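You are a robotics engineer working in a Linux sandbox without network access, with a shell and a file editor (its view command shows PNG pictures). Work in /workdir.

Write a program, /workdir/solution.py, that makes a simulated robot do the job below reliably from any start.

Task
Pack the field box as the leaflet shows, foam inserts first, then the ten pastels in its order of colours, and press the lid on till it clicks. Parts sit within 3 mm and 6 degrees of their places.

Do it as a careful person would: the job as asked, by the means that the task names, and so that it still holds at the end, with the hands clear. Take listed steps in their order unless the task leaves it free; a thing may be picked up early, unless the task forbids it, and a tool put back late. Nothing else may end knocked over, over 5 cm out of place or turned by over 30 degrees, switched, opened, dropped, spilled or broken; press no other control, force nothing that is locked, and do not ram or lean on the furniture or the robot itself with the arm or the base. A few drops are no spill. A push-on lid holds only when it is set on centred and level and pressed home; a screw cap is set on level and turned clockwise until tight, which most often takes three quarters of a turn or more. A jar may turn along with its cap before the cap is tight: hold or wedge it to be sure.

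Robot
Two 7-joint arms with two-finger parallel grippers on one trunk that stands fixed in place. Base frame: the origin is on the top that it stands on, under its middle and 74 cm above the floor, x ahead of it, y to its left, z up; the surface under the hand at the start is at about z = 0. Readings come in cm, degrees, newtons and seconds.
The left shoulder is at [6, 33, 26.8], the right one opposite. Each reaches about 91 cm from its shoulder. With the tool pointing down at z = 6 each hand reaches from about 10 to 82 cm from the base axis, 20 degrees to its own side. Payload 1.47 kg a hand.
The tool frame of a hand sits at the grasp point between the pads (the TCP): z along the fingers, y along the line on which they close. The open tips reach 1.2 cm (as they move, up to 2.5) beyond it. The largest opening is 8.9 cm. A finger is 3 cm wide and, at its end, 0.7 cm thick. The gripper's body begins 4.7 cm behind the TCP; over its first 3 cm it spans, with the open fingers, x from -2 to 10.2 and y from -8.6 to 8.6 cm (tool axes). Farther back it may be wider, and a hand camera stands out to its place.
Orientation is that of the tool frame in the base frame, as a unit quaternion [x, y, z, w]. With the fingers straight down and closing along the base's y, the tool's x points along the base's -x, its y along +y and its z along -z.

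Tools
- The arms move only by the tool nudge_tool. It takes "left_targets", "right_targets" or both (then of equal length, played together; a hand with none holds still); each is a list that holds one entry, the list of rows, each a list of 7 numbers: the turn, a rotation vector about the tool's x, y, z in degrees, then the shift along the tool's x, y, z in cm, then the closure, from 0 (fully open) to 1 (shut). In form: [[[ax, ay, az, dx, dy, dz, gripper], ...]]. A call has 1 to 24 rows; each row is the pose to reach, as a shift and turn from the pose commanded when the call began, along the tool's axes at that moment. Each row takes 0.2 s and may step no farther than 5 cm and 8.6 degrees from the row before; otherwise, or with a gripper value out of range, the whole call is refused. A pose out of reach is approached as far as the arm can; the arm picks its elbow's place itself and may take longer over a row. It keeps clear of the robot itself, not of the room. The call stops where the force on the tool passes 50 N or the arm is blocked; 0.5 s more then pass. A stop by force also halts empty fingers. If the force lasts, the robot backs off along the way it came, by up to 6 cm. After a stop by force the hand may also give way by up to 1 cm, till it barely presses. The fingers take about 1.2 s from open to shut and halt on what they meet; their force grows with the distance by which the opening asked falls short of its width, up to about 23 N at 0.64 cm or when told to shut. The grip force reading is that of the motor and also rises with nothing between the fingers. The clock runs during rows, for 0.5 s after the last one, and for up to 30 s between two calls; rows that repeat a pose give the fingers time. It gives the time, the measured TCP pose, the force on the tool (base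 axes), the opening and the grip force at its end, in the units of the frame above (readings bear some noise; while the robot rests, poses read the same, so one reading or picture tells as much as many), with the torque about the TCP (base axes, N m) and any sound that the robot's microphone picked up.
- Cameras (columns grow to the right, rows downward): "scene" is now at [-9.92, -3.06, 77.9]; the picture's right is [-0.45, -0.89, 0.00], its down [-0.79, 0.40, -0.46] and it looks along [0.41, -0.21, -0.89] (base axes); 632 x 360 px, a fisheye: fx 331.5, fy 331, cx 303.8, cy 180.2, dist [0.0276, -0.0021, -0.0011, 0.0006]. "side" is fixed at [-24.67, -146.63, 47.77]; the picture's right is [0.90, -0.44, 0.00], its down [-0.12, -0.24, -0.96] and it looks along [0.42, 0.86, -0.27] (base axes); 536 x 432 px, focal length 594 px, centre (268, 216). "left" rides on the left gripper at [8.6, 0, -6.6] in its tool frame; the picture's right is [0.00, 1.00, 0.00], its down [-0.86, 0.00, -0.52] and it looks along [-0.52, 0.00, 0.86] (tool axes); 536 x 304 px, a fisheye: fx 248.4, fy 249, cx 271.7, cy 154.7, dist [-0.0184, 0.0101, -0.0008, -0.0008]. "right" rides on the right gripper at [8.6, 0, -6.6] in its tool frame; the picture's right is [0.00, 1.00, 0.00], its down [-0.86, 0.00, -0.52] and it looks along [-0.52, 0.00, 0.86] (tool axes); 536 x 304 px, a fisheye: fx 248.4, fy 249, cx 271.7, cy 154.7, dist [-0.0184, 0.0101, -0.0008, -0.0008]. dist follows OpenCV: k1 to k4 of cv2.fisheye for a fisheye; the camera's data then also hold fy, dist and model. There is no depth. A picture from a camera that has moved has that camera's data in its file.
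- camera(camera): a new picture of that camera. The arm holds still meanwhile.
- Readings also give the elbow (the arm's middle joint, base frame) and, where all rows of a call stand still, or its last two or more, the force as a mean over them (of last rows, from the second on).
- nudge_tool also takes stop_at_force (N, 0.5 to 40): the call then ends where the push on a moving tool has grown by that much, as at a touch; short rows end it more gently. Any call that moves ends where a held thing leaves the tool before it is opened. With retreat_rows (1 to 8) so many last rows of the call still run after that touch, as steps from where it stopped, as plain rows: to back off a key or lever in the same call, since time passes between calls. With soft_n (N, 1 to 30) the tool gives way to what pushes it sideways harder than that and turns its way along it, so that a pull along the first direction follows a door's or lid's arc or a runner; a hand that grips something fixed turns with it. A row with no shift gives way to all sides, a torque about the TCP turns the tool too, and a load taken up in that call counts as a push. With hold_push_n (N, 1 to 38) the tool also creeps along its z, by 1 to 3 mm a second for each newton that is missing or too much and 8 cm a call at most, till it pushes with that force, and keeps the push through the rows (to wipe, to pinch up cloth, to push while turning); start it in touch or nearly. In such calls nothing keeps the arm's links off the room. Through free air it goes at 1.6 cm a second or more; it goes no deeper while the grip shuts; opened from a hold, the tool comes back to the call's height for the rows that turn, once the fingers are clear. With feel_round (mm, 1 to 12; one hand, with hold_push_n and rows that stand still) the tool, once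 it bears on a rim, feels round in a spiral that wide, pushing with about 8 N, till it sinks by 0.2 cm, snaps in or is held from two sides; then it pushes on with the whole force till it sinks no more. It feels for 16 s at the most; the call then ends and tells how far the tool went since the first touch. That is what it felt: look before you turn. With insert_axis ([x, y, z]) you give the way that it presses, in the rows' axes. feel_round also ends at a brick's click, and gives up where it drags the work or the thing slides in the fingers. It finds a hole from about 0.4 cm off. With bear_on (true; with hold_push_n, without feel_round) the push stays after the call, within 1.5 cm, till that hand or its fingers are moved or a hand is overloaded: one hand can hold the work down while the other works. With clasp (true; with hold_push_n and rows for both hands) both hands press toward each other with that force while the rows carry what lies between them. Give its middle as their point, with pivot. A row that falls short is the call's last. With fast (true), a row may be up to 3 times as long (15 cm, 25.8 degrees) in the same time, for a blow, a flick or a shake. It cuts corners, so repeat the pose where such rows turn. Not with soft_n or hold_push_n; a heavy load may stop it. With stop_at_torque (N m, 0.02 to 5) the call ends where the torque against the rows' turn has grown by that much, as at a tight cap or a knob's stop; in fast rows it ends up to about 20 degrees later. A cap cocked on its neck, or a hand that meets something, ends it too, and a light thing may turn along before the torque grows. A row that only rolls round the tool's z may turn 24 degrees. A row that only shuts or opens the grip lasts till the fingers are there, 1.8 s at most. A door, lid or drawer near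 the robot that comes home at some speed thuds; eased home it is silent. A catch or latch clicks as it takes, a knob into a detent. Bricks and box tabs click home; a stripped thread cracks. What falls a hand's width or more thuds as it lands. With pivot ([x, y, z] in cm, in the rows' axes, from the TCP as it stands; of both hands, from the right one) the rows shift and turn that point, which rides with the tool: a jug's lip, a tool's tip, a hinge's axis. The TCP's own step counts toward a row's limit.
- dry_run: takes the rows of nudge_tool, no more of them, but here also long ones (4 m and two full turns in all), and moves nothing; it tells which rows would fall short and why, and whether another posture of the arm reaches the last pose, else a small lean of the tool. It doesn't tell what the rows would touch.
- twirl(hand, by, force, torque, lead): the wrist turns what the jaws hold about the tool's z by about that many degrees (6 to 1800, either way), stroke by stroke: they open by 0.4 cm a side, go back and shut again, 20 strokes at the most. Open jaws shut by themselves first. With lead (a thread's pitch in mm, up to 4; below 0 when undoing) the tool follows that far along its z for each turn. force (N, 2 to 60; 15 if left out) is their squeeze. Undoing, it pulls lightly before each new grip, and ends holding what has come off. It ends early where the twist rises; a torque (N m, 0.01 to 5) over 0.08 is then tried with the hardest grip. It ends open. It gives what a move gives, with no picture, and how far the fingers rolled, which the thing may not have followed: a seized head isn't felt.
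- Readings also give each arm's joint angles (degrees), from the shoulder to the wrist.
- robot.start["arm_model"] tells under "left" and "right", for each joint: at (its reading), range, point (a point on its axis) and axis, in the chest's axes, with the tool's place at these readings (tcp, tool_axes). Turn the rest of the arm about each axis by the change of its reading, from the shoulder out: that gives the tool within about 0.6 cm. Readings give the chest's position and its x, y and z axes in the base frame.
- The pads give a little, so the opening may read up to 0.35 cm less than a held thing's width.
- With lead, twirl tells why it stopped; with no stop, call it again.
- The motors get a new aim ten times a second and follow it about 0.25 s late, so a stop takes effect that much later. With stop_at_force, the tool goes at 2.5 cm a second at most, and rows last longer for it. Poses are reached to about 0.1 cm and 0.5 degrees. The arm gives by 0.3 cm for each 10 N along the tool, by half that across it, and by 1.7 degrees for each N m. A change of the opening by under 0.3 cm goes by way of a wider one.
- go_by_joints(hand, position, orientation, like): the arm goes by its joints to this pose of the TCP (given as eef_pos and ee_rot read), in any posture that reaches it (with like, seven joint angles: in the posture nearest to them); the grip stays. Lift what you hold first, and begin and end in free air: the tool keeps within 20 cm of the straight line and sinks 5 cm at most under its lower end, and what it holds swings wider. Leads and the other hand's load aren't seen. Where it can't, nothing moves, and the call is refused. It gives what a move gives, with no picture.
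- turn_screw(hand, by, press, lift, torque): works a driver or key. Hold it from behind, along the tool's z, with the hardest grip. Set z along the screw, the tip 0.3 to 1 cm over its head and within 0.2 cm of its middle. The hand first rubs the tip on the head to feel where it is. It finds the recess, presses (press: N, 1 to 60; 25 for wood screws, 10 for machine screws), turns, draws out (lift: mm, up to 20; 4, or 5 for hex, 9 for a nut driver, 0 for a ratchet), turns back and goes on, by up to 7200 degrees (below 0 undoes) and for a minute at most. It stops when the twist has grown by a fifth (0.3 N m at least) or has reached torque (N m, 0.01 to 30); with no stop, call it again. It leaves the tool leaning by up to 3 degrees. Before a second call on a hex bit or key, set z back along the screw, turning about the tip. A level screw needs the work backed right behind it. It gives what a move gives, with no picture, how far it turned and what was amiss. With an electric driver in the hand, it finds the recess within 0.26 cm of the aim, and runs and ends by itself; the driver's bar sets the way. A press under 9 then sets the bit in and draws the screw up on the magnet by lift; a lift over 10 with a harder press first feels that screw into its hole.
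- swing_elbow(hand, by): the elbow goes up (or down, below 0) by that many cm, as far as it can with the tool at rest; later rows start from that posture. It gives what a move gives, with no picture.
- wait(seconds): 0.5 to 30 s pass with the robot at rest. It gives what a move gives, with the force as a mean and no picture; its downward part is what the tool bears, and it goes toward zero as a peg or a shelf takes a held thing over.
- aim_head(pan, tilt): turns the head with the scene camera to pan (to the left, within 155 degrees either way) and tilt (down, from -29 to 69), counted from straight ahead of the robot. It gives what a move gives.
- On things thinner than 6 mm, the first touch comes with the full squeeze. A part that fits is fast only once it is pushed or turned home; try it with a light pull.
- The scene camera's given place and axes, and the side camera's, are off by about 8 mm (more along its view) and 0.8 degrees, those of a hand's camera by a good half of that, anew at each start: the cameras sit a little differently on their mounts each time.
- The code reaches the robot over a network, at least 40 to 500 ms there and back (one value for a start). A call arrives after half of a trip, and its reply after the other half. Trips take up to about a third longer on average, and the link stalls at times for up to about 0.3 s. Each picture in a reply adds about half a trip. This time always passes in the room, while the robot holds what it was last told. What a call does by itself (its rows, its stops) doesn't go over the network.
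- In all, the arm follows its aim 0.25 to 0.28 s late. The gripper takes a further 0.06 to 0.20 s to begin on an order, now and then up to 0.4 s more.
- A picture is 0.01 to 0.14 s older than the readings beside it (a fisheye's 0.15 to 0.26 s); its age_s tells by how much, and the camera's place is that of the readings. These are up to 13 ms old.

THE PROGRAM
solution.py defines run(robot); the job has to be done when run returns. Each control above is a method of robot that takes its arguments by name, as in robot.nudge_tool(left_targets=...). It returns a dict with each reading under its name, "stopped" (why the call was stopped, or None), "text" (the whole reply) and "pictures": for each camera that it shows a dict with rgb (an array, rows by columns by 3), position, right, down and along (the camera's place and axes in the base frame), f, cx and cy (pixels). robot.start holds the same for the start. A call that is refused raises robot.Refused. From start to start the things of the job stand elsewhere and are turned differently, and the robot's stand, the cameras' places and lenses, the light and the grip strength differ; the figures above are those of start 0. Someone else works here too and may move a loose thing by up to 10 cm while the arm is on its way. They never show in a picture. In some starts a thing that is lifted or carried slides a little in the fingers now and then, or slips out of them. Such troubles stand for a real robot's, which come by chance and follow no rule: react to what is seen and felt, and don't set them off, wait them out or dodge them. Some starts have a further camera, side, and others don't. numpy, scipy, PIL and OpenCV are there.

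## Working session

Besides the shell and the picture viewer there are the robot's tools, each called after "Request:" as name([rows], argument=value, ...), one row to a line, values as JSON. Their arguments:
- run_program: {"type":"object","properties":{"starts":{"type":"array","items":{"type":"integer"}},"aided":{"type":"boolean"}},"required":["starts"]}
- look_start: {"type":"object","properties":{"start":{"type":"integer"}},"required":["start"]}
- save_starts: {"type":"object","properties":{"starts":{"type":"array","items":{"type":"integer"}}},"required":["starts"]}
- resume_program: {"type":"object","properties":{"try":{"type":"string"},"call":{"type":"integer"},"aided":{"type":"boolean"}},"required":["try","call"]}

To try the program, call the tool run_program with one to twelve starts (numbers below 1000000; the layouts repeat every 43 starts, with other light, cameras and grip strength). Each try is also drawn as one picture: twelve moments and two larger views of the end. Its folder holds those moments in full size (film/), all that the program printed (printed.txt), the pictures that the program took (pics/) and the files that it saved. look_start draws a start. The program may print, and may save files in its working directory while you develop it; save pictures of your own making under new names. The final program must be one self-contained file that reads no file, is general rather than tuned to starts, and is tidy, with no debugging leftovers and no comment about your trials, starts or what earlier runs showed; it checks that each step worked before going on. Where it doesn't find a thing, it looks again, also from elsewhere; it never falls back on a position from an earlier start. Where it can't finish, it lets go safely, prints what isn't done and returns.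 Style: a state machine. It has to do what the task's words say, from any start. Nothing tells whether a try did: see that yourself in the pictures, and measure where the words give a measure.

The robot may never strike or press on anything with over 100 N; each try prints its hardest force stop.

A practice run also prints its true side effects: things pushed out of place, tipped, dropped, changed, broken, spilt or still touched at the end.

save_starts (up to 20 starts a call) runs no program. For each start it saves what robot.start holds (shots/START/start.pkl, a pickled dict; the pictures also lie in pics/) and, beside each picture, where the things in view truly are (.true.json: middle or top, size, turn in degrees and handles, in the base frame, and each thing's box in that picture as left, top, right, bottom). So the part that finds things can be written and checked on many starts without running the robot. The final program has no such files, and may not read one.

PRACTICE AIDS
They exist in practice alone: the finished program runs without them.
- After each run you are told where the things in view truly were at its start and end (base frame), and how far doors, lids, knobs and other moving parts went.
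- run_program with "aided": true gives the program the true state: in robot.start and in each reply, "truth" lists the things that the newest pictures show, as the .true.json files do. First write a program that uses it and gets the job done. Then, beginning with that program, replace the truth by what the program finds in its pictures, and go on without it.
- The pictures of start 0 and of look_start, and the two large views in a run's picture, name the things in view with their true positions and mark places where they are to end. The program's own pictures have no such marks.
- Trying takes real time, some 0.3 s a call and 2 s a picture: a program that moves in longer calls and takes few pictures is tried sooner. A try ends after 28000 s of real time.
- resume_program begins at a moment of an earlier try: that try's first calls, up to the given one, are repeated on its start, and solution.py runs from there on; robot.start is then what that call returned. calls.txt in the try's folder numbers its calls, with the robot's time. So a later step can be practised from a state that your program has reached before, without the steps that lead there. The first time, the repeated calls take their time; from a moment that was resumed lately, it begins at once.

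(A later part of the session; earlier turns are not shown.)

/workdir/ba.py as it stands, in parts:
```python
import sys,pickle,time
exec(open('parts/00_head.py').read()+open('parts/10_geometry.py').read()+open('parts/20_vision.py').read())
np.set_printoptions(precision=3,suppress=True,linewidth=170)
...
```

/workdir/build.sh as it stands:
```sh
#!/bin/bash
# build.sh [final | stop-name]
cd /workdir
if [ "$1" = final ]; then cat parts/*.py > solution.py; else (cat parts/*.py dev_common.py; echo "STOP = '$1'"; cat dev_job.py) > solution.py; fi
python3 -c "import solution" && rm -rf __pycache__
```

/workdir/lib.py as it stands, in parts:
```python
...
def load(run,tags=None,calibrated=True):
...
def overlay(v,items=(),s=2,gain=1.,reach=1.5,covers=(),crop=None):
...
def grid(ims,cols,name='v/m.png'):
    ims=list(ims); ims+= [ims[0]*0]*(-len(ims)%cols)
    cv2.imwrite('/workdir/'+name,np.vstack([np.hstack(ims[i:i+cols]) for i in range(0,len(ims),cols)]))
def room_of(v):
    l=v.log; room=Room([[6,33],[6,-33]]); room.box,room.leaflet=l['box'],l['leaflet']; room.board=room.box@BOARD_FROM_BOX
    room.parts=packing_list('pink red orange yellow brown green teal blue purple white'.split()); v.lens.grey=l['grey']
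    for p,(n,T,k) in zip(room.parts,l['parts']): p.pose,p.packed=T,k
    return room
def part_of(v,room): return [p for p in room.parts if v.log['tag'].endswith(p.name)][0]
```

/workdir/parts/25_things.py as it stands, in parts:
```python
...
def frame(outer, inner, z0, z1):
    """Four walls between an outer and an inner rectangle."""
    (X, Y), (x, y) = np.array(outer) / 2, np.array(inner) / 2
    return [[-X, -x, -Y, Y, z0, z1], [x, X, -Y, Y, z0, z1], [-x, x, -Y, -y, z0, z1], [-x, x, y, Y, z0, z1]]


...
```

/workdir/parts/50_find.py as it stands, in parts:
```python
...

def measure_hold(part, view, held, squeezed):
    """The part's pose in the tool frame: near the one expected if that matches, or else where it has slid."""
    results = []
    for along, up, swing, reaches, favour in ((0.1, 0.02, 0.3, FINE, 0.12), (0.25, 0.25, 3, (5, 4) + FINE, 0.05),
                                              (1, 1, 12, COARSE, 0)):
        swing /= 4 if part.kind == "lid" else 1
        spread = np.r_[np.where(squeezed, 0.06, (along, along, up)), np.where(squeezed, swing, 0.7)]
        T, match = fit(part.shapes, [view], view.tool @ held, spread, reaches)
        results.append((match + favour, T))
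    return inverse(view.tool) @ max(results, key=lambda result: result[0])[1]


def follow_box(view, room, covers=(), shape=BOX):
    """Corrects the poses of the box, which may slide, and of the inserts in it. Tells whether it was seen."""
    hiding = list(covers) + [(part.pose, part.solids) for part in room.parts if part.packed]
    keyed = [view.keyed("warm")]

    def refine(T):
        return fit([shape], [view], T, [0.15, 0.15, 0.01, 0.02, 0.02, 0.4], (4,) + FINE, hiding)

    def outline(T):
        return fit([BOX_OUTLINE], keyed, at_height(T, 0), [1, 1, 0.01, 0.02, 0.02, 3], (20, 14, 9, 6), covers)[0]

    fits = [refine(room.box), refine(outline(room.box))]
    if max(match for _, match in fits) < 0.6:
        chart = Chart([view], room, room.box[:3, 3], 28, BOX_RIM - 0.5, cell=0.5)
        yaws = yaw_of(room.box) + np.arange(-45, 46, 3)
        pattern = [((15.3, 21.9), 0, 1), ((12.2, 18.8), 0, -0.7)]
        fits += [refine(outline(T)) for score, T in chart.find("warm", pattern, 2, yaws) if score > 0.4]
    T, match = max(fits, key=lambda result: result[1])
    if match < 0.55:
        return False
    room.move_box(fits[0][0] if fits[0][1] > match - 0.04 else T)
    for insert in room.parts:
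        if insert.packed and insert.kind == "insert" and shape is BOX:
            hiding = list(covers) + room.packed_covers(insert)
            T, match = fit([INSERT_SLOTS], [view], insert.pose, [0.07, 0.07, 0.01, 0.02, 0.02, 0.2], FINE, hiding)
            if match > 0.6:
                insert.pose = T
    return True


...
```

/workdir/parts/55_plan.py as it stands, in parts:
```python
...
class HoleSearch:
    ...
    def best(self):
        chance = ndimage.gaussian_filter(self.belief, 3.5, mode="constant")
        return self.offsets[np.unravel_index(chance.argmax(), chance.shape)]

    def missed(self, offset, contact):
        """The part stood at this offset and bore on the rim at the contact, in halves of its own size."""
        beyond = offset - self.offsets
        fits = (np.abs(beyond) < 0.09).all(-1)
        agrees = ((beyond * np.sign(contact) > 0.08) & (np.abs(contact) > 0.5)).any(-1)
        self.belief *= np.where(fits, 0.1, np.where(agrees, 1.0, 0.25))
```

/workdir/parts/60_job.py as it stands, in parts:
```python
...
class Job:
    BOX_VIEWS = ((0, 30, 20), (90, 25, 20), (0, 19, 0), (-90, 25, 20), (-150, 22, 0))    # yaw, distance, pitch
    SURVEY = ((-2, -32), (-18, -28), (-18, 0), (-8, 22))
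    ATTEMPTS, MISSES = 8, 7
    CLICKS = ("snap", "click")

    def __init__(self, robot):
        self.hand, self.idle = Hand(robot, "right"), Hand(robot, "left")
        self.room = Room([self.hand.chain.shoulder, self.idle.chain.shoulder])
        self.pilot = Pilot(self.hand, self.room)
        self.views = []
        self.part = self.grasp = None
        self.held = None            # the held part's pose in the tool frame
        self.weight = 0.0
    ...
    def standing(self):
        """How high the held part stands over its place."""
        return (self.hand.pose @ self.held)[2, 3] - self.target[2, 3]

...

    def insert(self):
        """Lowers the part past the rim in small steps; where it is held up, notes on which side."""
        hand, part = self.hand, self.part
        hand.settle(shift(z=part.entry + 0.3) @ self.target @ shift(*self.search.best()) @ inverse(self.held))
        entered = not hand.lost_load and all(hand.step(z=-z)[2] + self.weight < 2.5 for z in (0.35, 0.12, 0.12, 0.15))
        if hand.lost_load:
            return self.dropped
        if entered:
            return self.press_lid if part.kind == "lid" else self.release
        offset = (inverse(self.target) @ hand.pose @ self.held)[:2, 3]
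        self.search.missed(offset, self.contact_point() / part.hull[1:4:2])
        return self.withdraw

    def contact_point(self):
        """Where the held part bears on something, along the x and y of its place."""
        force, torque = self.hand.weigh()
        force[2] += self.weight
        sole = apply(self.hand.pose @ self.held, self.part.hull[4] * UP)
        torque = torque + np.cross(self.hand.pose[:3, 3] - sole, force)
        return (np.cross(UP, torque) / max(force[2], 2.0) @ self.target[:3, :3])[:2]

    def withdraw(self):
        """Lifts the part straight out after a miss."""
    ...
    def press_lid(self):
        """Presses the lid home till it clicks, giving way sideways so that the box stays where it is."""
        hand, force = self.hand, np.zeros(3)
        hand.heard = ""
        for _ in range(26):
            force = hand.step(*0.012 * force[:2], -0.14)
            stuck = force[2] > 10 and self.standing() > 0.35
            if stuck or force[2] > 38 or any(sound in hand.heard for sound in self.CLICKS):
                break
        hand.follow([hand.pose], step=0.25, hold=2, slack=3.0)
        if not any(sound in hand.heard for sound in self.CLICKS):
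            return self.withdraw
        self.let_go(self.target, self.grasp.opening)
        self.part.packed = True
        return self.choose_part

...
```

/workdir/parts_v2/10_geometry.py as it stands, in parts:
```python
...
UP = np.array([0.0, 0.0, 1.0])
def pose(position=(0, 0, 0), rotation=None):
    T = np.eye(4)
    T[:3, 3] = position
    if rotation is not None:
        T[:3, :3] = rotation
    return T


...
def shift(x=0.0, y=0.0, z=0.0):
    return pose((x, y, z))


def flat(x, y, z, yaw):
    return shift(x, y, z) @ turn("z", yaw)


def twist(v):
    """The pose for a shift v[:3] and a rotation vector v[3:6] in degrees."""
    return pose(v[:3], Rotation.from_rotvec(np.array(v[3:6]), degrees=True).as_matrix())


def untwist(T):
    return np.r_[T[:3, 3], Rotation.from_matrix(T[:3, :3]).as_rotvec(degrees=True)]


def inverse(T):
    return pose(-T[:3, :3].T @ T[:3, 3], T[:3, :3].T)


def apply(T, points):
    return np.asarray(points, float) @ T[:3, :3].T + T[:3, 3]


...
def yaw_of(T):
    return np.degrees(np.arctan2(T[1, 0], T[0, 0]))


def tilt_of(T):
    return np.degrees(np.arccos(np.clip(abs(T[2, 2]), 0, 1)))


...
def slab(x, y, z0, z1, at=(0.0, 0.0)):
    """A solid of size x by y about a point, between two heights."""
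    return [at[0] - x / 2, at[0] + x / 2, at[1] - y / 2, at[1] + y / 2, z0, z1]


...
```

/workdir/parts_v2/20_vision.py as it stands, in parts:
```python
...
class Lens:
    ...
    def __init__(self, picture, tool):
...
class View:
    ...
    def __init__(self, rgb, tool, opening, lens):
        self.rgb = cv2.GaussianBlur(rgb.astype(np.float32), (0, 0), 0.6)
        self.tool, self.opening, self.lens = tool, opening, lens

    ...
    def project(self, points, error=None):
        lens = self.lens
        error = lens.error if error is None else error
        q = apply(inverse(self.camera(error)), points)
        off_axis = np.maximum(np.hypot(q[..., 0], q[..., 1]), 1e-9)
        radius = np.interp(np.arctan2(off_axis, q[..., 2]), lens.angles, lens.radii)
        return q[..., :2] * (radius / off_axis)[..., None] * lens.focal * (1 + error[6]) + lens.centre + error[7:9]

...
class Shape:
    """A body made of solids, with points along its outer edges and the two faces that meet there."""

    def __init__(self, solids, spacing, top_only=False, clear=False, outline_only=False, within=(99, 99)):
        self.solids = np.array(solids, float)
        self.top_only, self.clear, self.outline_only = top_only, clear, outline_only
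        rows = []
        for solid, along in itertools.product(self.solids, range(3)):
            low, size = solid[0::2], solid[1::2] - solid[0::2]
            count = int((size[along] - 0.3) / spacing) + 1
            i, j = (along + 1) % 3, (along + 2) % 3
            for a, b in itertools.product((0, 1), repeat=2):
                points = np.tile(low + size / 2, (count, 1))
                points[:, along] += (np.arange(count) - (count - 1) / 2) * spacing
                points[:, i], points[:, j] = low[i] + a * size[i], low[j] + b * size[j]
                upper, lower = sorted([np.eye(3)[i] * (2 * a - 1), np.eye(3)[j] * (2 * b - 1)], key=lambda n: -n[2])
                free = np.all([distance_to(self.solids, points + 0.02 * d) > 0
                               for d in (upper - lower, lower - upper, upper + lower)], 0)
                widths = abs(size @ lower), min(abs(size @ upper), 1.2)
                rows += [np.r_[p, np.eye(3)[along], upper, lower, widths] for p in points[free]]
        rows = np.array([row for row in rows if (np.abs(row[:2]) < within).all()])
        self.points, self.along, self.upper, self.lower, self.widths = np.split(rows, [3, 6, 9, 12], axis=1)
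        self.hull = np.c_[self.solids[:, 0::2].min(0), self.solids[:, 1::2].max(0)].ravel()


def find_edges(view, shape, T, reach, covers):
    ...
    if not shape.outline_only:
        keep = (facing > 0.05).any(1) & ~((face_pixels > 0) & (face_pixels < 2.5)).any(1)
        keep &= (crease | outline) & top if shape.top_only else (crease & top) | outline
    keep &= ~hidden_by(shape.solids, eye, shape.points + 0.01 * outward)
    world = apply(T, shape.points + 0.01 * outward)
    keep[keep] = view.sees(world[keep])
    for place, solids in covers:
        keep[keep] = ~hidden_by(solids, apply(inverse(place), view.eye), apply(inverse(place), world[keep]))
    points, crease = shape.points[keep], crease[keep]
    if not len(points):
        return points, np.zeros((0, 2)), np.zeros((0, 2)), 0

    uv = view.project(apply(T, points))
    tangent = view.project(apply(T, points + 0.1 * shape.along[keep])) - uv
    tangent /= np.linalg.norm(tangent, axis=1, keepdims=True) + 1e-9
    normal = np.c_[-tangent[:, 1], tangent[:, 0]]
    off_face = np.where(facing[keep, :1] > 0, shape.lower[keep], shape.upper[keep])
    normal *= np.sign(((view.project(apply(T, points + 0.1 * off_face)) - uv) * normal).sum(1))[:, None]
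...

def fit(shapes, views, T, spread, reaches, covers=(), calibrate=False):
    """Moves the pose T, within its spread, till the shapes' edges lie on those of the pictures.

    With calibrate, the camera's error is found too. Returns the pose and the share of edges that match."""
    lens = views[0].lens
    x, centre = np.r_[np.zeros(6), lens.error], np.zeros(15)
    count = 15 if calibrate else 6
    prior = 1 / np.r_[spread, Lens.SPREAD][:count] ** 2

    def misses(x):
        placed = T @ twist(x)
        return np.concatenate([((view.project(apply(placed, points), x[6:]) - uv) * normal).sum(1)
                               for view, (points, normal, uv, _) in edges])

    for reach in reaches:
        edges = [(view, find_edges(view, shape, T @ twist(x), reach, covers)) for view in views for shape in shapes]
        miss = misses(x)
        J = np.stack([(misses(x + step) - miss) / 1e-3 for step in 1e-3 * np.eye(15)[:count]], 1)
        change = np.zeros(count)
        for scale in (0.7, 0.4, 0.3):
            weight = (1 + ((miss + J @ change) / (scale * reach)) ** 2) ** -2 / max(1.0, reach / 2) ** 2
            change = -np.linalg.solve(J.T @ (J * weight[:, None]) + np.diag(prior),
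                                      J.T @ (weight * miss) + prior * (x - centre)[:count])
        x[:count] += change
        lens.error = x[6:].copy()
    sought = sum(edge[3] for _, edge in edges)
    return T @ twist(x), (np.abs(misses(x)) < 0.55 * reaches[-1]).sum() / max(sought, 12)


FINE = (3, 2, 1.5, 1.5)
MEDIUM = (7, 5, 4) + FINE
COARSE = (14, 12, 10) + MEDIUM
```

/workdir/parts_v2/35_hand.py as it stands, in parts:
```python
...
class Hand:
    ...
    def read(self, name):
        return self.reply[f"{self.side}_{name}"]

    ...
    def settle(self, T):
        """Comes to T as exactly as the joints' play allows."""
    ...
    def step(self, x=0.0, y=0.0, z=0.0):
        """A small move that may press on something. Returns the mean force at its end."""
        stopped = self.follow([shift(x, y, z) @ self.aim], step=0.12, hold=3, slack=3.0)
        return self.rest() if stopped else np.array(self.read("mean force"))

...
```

```bash
cd /workdir && python3 - <<'E'
p='parts/20_vision.py'; s=open(p).read()
s=s.replace("def fit(shapes, views, T, spread, reaches, covers=(), calibrate=False):","def fit(shapes, views, T, spread, reaches, covers=(), calibrate=False, guess=None):")
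s=s.replace("    x, centre = np.r_[np.zeros(6), lens.error], np.zeros(15)\n","    x = np.r_[np.zeros(6) if guess is None else untwist(inverse(T) @ guess), lens.error]\n")
s=s.replace("prior * (x - centre)[:count])","prior * x[:count])")
s=s.replace('''    With calibrate, the camera's error is found too. Returns the pose and the share of edges that match."""''','''    The search begins at the guess, if there is one. With calibrate, the camera's error is found too.
    Returns the pose and the share of edges that match."""''')
open(p,'w').write(s)
p='parts/50_find.py'; s=open(p).read()
a=s.index('def measure_hold('); b=s.index('def follow_box(')
s=s[:a]+'''def measure_hold(part, view, held, squeezed):
    """The part's pose in the tool frame. If it has moved in the fingers, it has most likely slid down and swung."""
    expected, keyed = view.tool @ held, view.keyed(part.colour)
    results = []
    for along, up, swing, favour in ((0.03, 0.15, 1, 0.12), (0.06, 0.5, 4, 0.07), (1, 1, 15, 0)):
        swing /= 3 if part.kind == "lid" else 1
        spread = np.r_[np.where(squeezed, 0.06, (along, along, up)), np.where(squeezed, swing, 0.7)]
        guesses = [expected] if swing < 2 else [shift(z=-0.4) @ expected]
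        if swing > 4:
            guesses = [guesses[0] @ twist(np.r_[0, 0, 0, angle * squeezed]) for angle in (0, swing, -swing)]
        for guess in guesses:
            if part.kind == "pastel":
                guess, _ = fit([part.outline], [keyed], expected, spread, (14, 9, 5), guess=guess)
            reaches = (4,) + FINE if part.kind == "pastel" or swing < 2 else COARSE
            T, match = fit(part.shapes, [view], expected, spread, reaches, guess=guess)
            results.append((match + favour, T))
    return inverse(view.tool) @ max(results, key=lambda result: result[0])[1]


'''+s[b:]
open(p,'w').write(s)
E
cat > t24.py <<'E'
exec(open('lib.py').read())
import sys
ims=[];E={}
_fit=fit; M=[]
def fit(shapes,*a,**k):
    r=_fit(shapes,*a,**k)
    if not shapes[0].outline_only: M.append(r[1])
    return r
for run in sys.argv[1:]:
    prev=None; last=-9
    for v in load(run,['take_aim','set_down']):
        l=v.log
        if l['held0'] is None: continue
        room=room_of(v); p=part_of(v,room)
        h0=prev if v.i==last+1 else l['held0']; last=v.i
        T0=v.tool@h0; mid=[0,0,(p.hull[4]+p.hull[5])/2]
        t=min([t for t in l['truth'] if (p.colour if p.kind=='pastel' else p.kind) in t['name']],key=lambda t:np.linalg.norm(np.array(t['centre'])-T0[:3,3]))
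        sq=np.abs(inverse(h0)[:3,1])>0.7; M.clear()
        prev=measure_hold(p,v,h0,sq); T=v.tool@prev
        ax=np.array([np.cross(v.tool[:3,1],-UP),v.tool[:3,1],-UP]).T
        e0,e=[(apply(X,mid)-t['centre'])@ax for X in (T0,T)]; tt=min(t['tilt']%90,90-t['tilt']%90)
        E.setdefault(p.kind,[]).append(np.r_[e,tilt_of(T)-tt])
        if np.abs(e0).max()>.2 or np.abs(e).max()>.15 or abs(tilt_of(T)-tt)>2:
            print(run,v.i,l['tag'][:16],'prior',e0,'fit',e,'tilt',round(tilt_of(T0)),round(tilt_of(T)),tt,np.array(M))
for k,e in E.items(): e=np.array(e); print(k,len(e),'med',np.median(e,0),'p90',np.percentile(np.abs(e),90,axis=0))
E
(python3 t24.py 012_start33 015_start10 015_start14 015_start39 > o1.txt 2>&1 &) ; python3 t24.py 015_start20 015_start26 015_start41 > o2.txt 2>&1; sleep 15; cat o1.txt o2.txt
```

```text
012_start33 30 set_down yellow  prior [-0.2  -0.05  0.1 ] fit [ 0.01 -0.05 -0.06] tilt 0 0 1 [0.66 0.82 0.91 0.91 0.91]
012_start33 43 set_down teal pa prior [-0.11 -0.05  0.2 ] fit [-0.1  -0.08  0.17] tilt 0 0 4 [0.94 0.93 0.91 0.91 0.91]
012_start33 51 set_down blue pa prior [-0.36  0.02  0.17] fit [-0.37  0.02  0.18] tilt 0 0 2 [0.7 0.7 0.7 0.7 0.7]
012_start33 57 set_down purple  prior [-0.17 -0.02  0.16] fit [-0.16 -0.01  0.14] tilt 0 0 1 [0.76 0.74 0.76 0.76 0.76]
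012_start33 68 set_down lid prior [-0.39 -0.06  0.37] fit [-0.01 -0.07 -0.01] tilt 0 2 2 [0.45 0.59 0.71 0.68 0.71]
012_start33 72 set_down lid prior [-0.35 -0.04  0.37] fit [-0.01 -0.05  0.01] tilt 0 3 3 [0.42 0.66 0.79 0.79 0.78]
012_start33 76 set_down lid prior [-0.42 -0.04  0.48] fit [-0.02 -0.03  0.04] tilt 0 2 2 [0.44 0.51 0.69 0.69 0.69]
012_start33 80 set_down lid prior [-0.39 -0.1   0.36] fit [-0.03 -0.09  0.03] tilt 0 2 2 [0.44 0.65 0.75 0.77 0.75]
015_start14 16 take_aim front f prior [-0.15  0.   -0.29] fit [-0.12  0.03 -0.04] tilt 0 1 1 [0.78 0.78 0.78 0.78 0.78]
015_start14 31 take_aim orange  prior [-0.47 -0.01  0.21] fit [ 0.03 -0.04 -0.11] tilt 0 17 20 [0.3  0.34 0.88 0.71 0.88]
015_start14 33 take_aim orange  prior [ 0.01 -0.02 -0.1 ] fit [ 0.01 -0.02 -0.1 ] tilt 3 3 0 [0.8  0.84 0.84 0.84 0.84]
015_start14 36 take_aim yellow  prior [-0.01 -0.02 -0.03] fit [ 0.03 -0.02 -0.09] tilt 0 2 0 [0.81 0.99 0.96 0.96 0.96]
015_start14 46 set_down teal pa prior [0.02 0.06 0.01] fit [-0.2   0.02  0.23] tilt 0 2 0 [0.74 0.76 0.91 0.91 0.91]
015_start14 48 take_aim teal pa prior [ 0.02 -0.03 -0.05] fit [ 0.02 -0.06 -0.17] tilt 0 3 0 [0.65 0.8  0.74 0.74 0.74]
015_start14 51 set_down blue pa prior [ 0.01  0.04 -0.  ] fit [-0.16 -0.    0.12] tilt 0 3 0 [0.73 0.8  0.98 0.98 0.98]
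015_start14 53 take_aim blue pa prior [ 0.09 -0.04 -0.01] fit [ 0.08 -0.08 -0.12] tilt 0 2 0 [0.7  0.82 0.82 0.82 0.82]
015_start39 28 set_down front f prior [0.27 0.01 0.04] fit [ 0.18 -0.01  0.07] tilt 0 1 0 [0.38 0.56 0.59 0.63 0.28]
pastel 23 med [-0.01 -0.03 -0.06  0.6 ] p90 [0.16 0.08 0.17 3.22]
lid 4 med [-0.01 -0.06  0.02  0.12] p90 [0.03 0.08 0.04 0.44]
insert 5 med [-0.05  0.01 -0.04  0.58] p90 [0.16 0.07 0.07 0.89]
015_start20 34 set_down brown p prior [ 0.05 -0.    0.04] fit [-0.11  0.01  0.26] tilt 0 3 0 [0.8  0.83 1.   1.   1.  ]
015_start20 37 set_down brown p prior [-0.04  0.04 -0.07] fit [-0.06  0.03 -0.06] tilt 2 4 2 [0.64 0.8  0.8  0.8  0.8 ]
015_start20 39 take_aim brown p prior [ 0.02  0.05 -0.44] fit [ 0.02  0.06 -0.1 ] tilt 0 4 3 [0.64 0.81 0.82 0.82 0.82]
015_start20 54 take_aim blue pa prior [-0.04 -0.02 -0.18] fit [-0.03 -0.01  0.01] tilt 0 3 0 [0.48 0.66 0.7  0.7  0.7 ]
015_start20 61 take_aim white p prior [-0.04  0.03 -0.42] fit [-0.02  0.04 -0.14] tilt 0 0 1 [0.83 0.83 0.78 0.78 0.78]
015_start26 41 set_down brown p prior [ 0.03  0.01 -0.03] fit [-0.33  0.01  0.01] tilt 0 1 0 [0.73 0.73 0.98 0.98 0.98]
015_start26 58 take_aim teal pa prior [ 1.13 -0.02 -0.14] fit [ 1.12 -0.06  0.27] tilt 0 1 24 [0.34 0.43 0.47 0.47 0.47]
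015_start41 11 set_down back fo prior [ 0.49  0.03 -1.03] fit [ 0.02  0.05 -0.68] tilt 1 5 11 [0.18 0.2  0.35 0.1  0.24]
015_start41 30 take_aim yellow  prior [-0.1  -0.01 -0.05] fit [ 0.05  0.04 -0.25] tilt 0 3 0 [0.59 0.68 0.82 0.82 0.82]
insert 9 med [-0.05  0.01 -0.04  0.33] p90 [0.08 0.07 0.22 1.94]
pastel 54 med [-0.02  0.01 -0.05  0.47] p90 [0.09 0.07 0.13 1.88]
lid 4 med [0.03 0.05 0.   0.42] p90 [0.11 0.07 0.04 0.54]
```

```bash
cd /workdir && cat > t28.py <<'E'
exec(open('lib.py').read())
import sys
ims=[]
S=Shape([slab(4.6,1.8,-.9,.9)],0.2)
for a in sys.argv[1:]:
    run,i=a.split(':'); v=load(run,[int(i)])[0]; T=v.tool@v.log['held0']
    c=v.project(T[None,:3,3])[0]; crop=(int(c[0])-50,int(c[1])-50,int(c[0])+50,int(c[1])+50)
    v.rgb=cv2.imread(sorted(glob.glob(f"runs/{run}/pics/*_right.png"),key=lambda f:int(os.path.basename(f).split("_")[0]))[1+int(i)])[...,::-1].astype(np.float32)
    ims.append(overlay(v,[(S,T)],5,gain=1.8,crop=crop,reach=3))
grid(ims,3)
E
python3 t28.py 015_start26:41 015_start14:46 015_start14:51 015_start20:34 015_start41:30 015_start14:48
```

```text
(no output)
```

View /workdir/v/m.png

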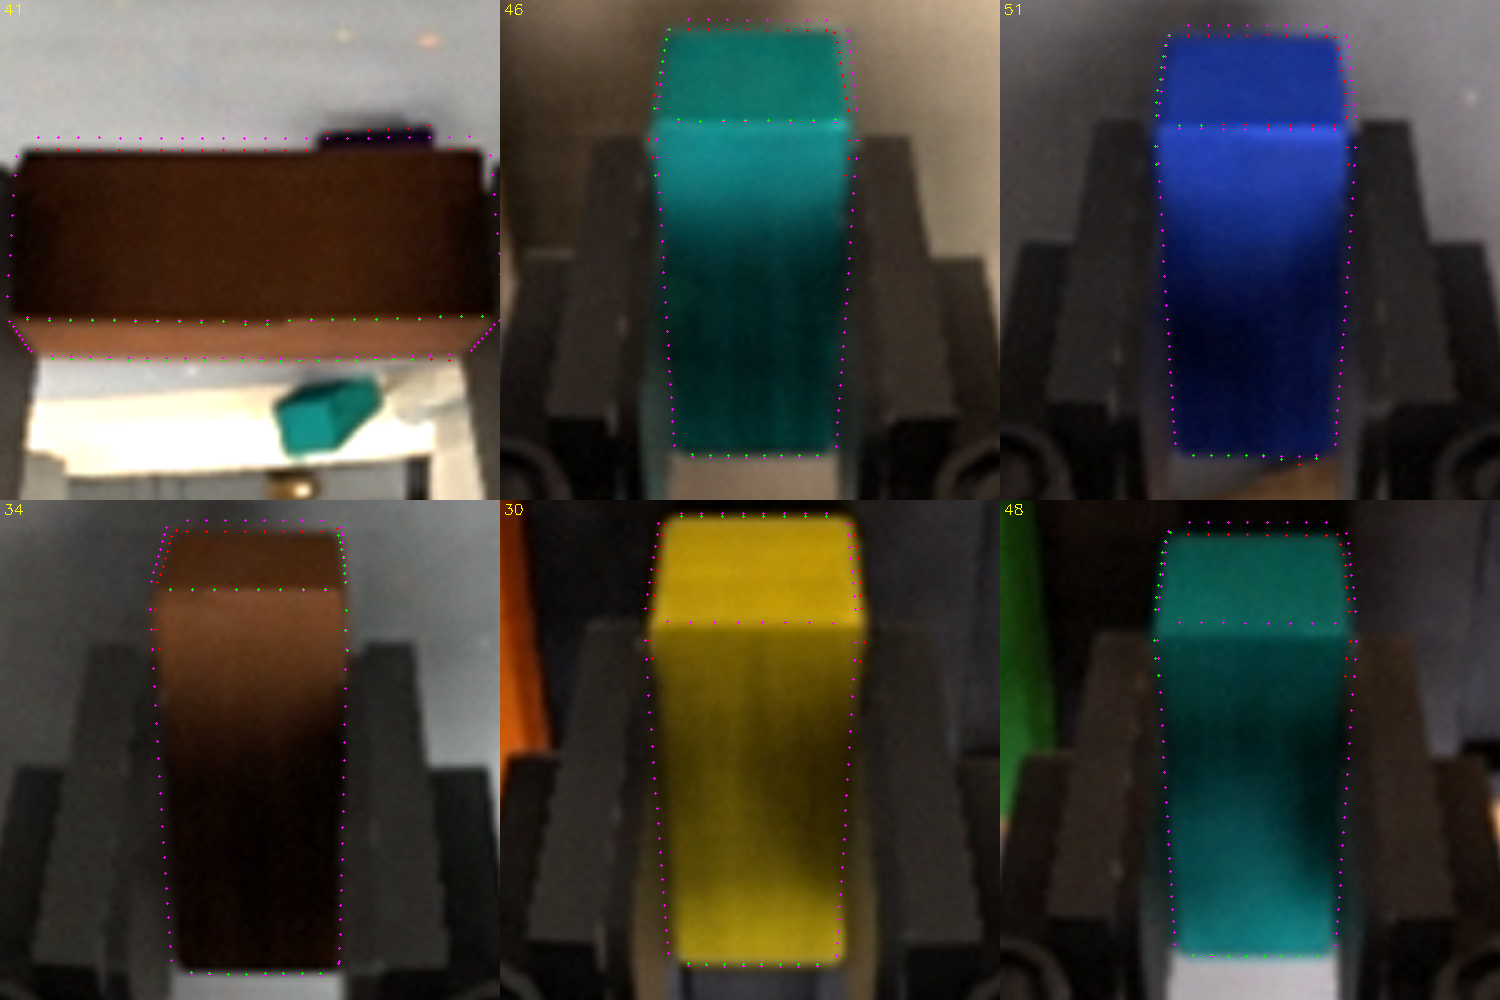

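```bash
cd /workdir && python3 - <<'E'
p='parts/20_vision.py'; s=open(p).read()
s=s.replace("""    def __init__(self, solids, spacing, top_only=False, clear=False, outline_only=False, within=(99, 99)):
        self.solids = np.array(solids, float)
""","""    def __init__(self, solids, spacing, top_only=False, clear=False, outline_only=False, within=(99, 99), radius=0.0):
        self.solids, self.radius = np.array(solids, float), radius
""")
s=s.replace("""    points, crease = shape.points[keep], crease[keep]
""","""    share = np.where(crease[:, None], 1.0, np.abs(facing) + 1e-9)
    bulge = (share[:, 1:] * shape.upper + share[:, :1] * shape.lower) / np.linalg.norm(share, axis=1, keepdims=True)
    points, crease = (shape.points + shape.radius * (bulge - outward))[keep], crease[keep]
""")
open(p,'w').write(s)
E
cat > t29.py <<'E'
exec(open('lib.py').read())
import sys
A=[];H=[]
for run in sys.argv[1:]:
    last=-9
    for v in load(run,['take_aim','set_down','approach']):
        l=v.log
        if 'pastel' not in l['tag']: continue
        ts=[t for t in l['truth'] if l['tag'].split()[1] in t['name']]
        if not ts: continue
        t=ts[0]; v.c=np.array(t['centre'])
        if t['tilt']%90>1 and t['tilt']%90<89: continue
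        if l['tag'].startswith('approach'):
            T=dict((n,T) for n,T,k in l['parts'])[l['tag'][9:]]
            if T is None or np.abs(T[:3,3]-v.c).max()>.3: continue
            v.T=flat(*v.c,yaw_of(T)); A.append(v)
        elif l['held0'] is not None:
            T=v.tool@l['held0']; v.T=pose(v.c,T[:3,:3]); H.append(v)
print(len(A),len(H))
for d,r in ((.04,0),(0,.1),(0,.15),(0,.2),(0,.25),(.03,.1),(.03,.15),(.06,.1)):
    S=Shape([slab(4.6-d,1.8-d,-0.9+d/2,0.9-d/2)],0.2,radius=r); out=[]
    for V in (A,H):
        E=[]
        for v in V:
            T,m=fit([S],[v],v.T,[1,1,1,1,1,3] if V is A else [1,1,1,1,1,1],(4,)+FINE); ray=(v.c-v.eye)/np.linalg.norm(v.c-v.eye)
            e=T[:3,3]-v.c; E.append([e@ray,e@np.cross(ray,v.tool[:3,1]),m,tilt_of(T)])
        E=np.array(E); med=np.median(E,0); out+=[med,np.percentile(np.abs(E-med),80,axis=0)[:2]]
    print(d,r,*out)
E
python3 t29.py 015_start14 015_start20 015_start26 015_start41 012_start33
```

```text
70 68
0.04 0 [ 0.06 -0.    0.99  0.29] [0.12 0.04] [0.   0.05 0.82 0.36] [0.12 0.05]
0 0.1 [0.17 0.01 0.96 0.34] [0.12 0.03] [-0.01  0.05  0.82  0.3 ] [0.14 0.04]
0 0.15 [0.05 0.01 0.96 0.34] [0.11 0.03] [-0.11  0.05  0.83  0.32] [0.15 0.04]
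0 0.2 [-0.06  0.01  0.96  0.35] [0.13 0.03] [-0.19  0.05  0.82  0.35] [0.15 0.04]
0 0.25 [-0.14  0.02  0.95  0.35] [0.18 0.03] [-0.28  0.05  0.82  0.34] [0.16 0.04]
0.03 0.1 [-0.05  0.01  0.98  0.36] [0.12 0.03] [-0.15  0.05  0.83  0.33] [0.15 0.04]
0.03 0.15 [-0.15  0.01  0.98  0.34] [0.13 0.03] [-0.25  0.05  0.83  0.31] [0.15 0.04]
0.06 0.1 [-0.27  0.01  0.99  0.31] [0.13 0.04] [-0.28  0.05  0.83  0.35] [0.14 0.04]
```

```bash
cd /workdir && python3 - <<'E'
p='parts/20_vision.py'; s=open(p).read()
s=s.replace("""within=(99, 99), radius=0.0):
        self.solids, self.radius = np.array(solids, float), radius
""","""within=(99, 99)):
        self.solids = np.array(solids, float)
""")
s=s.replace("""    share = np.where(crease[:, None], 1.0, np.abs(facing) + 1e-9)
    bulge = (share[:, 1:] * shape.upper + share[:, :1] * shape.lower) / np.linalg.norm(share, axis=1, keepdims=True)
    points, crease = (shape.points + shape.radius * (bulge - outward))[keep], crease[keep]
""","""    points, crease = shape.points[keep], crease[keep]
""")
open(p,'w').write(s)
p='parts/50_find.py'; s=open(p).read()
a=s.index('def measure_hold('); b=s.index('def follow_box(')
s=s[:a]+'''def measure_hold(part, view, held, squeezed):
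    """The part's pose in the tool frame. If it has moved in the fingers, it has most likely slid down and swung."""
    expected, keyed = view.tool @ held, view.keyed(part.colour)
    results = []
    for along, up, swing, favour, guesses in ((0.03, 0.15, 0.7, 0.14, [(0, 0)]),
                                              (0.06, 0.5, 4, 0.08, [(0.4, 0), (0.8, 0)]),
                                              (1, 1, 15, 0, [(0, 0), (0.5, 1), (0.5, -1)])):
        swing /= 3 if part.kind == "lid" else 1
        spread = np.r_[np.where(squeezed, 0.06, (along, along, up)), np.where(squeezed, swing, 0.7)]
        for slid, swung in guesses:
            guess = shift(z=-slid) @ expected @ twist(np.r_[0, 0, 0, swung * swing * squeezed])
            if part.kind == "pastel":
                guess, _ = fit([part.outline], [keyed], expected, spread, (14, 9, 5), guess=guess)
            reaches = (4, 3, 3) if part.kind == "pastel" else COARSE if along == 1 else MEDIUM
            T, match = fit(part.shapes, [view], expected, spread, reaches, guess=guess)
            results.append((match + favour, T))
    return inverse(view.tool) @ max(results, key=lambda result: result[0])[1]


'''+s[b:]
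open(p,'w').write(s)
E
(python3 t24.py 012_start33 015_start10 015_start14 015_start39 > o1.txt 2>&1 &) ; python3 t24.py 015_start20 015_start26 015_start41 > o2.txt 2>&1; sleep 15; cat o1.txt o2.txt
```

```text
012_start33 30 set_down yellow  prior [-0.2  -0.05  0.1 ] fit [-0.19 -0.05  0.06] tilt 0 1 1 [0.93 0.98 0.98 0.93 0.93 0.93]
012_start33 43 set_down teal pa prior [-0.11 -0.05  0.2 ] fit [-0.11 -0.07  0.17] tilt 0 0 4 [0.96 0.96 0.96 0.96 0.96 0.96]
012_start33 51 set_down blue pa prior [-0.36  0.02  0.17] fit [-0.37  0.02  0.17] tilt 0 0 2 [0.71 0.71 0.71 0.71 0.71 0.71]
012_start33 57 set_down purple  prior [-0.17 -0.02  0.16] fit [-0.16 -0.01  0.14] tilt 0 0 1 [0.8  0.83 0.83 0.83 0.83 0.83]
012_start33 68 set_down lid prior [-0.39 -0.06  0.37] fit [-0.01 -0.07 -0.01] tilt 0 2 2 [0.45 0.44 0.43 0.71 0.67 0.71]
012_start33 72 set_down lid prior [-0.35 -0.04  0.37] fit [-0.01 -0.05  0.01] tilt 0 3 3 [0.43 0.41 0.44 0.79 0.79 0.71]
012_start33 76 set_down lid prior [-0.42 -0.04  0.48] fit [-0.02 -0.03  0.04] tilt 0 2 2 [0.46 0.46 0.46 0.69 0.69 0.69]
012_start33 80 set_down lid prior [-0.39 -0.1   0.36] fit [-0.03 -0.09  0.03] tilt 0 2 2 [0.46 0.44 0.45 0.75 0.68 0.75]
015_start14 16 take_aim front f prior [-0.15  0.   -0.29] fit [-0.13  0.03 -0.04] tilt 0 1 1 [0.78 0.78 0.78 0.78 0.78 0.78]
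015_start14 31 take_aim orange  prior [-0.47 -0.01  0.21] fit [ 0.02 -0.05 -0.1 ] tilt 0 17 20 [0.5  0.64 0.64 0.88 0.75 0.88]
015_start14 33 take_aim orange  prior [ 0.   -0.02 -0.09] fit [ 0.   -0.02 -0.09] tilt 3 3 0 [0.84 0.84 0.84 0.84 0.84 0.84]
015_start39 28 set_down front f prior [0.27 0.01 0.04] fit [-0.19 -0.01 -0.08] tilt 0 11 0 [0.38 0.1  0.24 0.59 0.63 0.25]
pastel 23 med [-0.01 -0.02 -0.03  0.21] p90 [0.15 0.07 0.14 2.96]
lid 4 med [-0.01 -0.06  0.02  0.11] p90 [0.02 0.08 0.04 0.44]
insert 5 med [-0.08  0.01 -0.05  0.24] p90 [0.17 0.07 0.08 6.9 ]
015_start20 39 take_aim brown p prior [ 0.02  0.05 -0.44] fit [ 0.01  0.06 -0.1 ] tilt 0 4 3 [0.64 0.81 0.81 0.82 0.82 0.82]
015_start20 54 take_aim blue pa prior [-0.04 -0.02 -0.18] fit [-0.03  0.    0.  ] tilt 0 3 0 [0.64 0.82 0.82 0.82 0.82 0.82]
015_start20 61 take_aim white p prior [-0.04  0.03 -0.42] fit [-0.02  0.04 -0.15] tilt 0 0 1 [0.83 0.83 0.83 0.83 0.83 0.83]
015_start26 58 take_aim teal pa prior [ 1.13 -0.02 -0.14] fit [ 1.12 -0.06  0.27] tilt 0 1 24 [0.39 0.5  0.5  0.48 0.48 0.48]
015_start41 11 set_down back fo prior [ 0.49  0.03 -1.03] fit [ 0.    0.05 -0.59] tilt 1 8 11 [0.18 0.11 0.16 0.76 0.1  0.21]
insert 9 med [-0.05  0.01 -0.05  0.29] p90 [0.08 0.07 0.2  1.25]
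pastel 54 med [-0.02  0.02 -0.05  0.29] p90 [0.07 0.07 0.1  0.87]
lid 4 med [ 0.03  0.05 -0.    0.39] p90 [0.11 0.07 0.04 0.54]
```

```bash
cd /workdir && python3 - <<'E'
p='parts/60_job.py'; s=open(p).read()
a=s.index('    def insert(self):'); b=s.index('    def contact_point(')
s=s[:a]+'''    def insert(self):
        """Lowers the part past the rim in small steps; where it is held up, notes on which side.

        Over the rim the hand keeps to its line, and under it, it gives way to the walls."""
        hand, part = self.hand, self.part
        tool, force = self.target @ shift(*self.search.best()) @ inverse(self.held), np.zeros(3)
        hand.settle(shift(z=part.entry + 0.45) @ tool)
        for _ in range(12):
            depth = part.entry - self.standing()
            if hand.lost_load:
                return self.dropped
            if force[2] > 2.5:
                break
            if depth > 0.36:
                return self.press_lid if part.kind == "lid" else self.release
            sideways = 0.7 * (tool - hand.pose)[:2, 3] if depth < 0 else self.GIVE * force[:2]
            force = hand.step(*sideways, -0.15) + self.weight * UP
        offset = (inverse(self.target) @ hand.pose @ self.held)[:2, 3]
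        self.search.missed(offset, self.contact_point() / part.hull[1:4:2])
        return self.withdraw

'''+s[b:]
s=s.replace("hand.step(*0.012 * force[:2], -0.14)","hand.step(*self.GIVE * force[:2], -0.14)")
s=s.replace('''    CLICKS = ("snap", "click")
''','''    GIVE = 0.012    # cm of sideways step for each newton
    CLICKS = ("snap", "click")
''')
open(p,'w').write(s)
E
./build.sh
```

```text
(no output)
```

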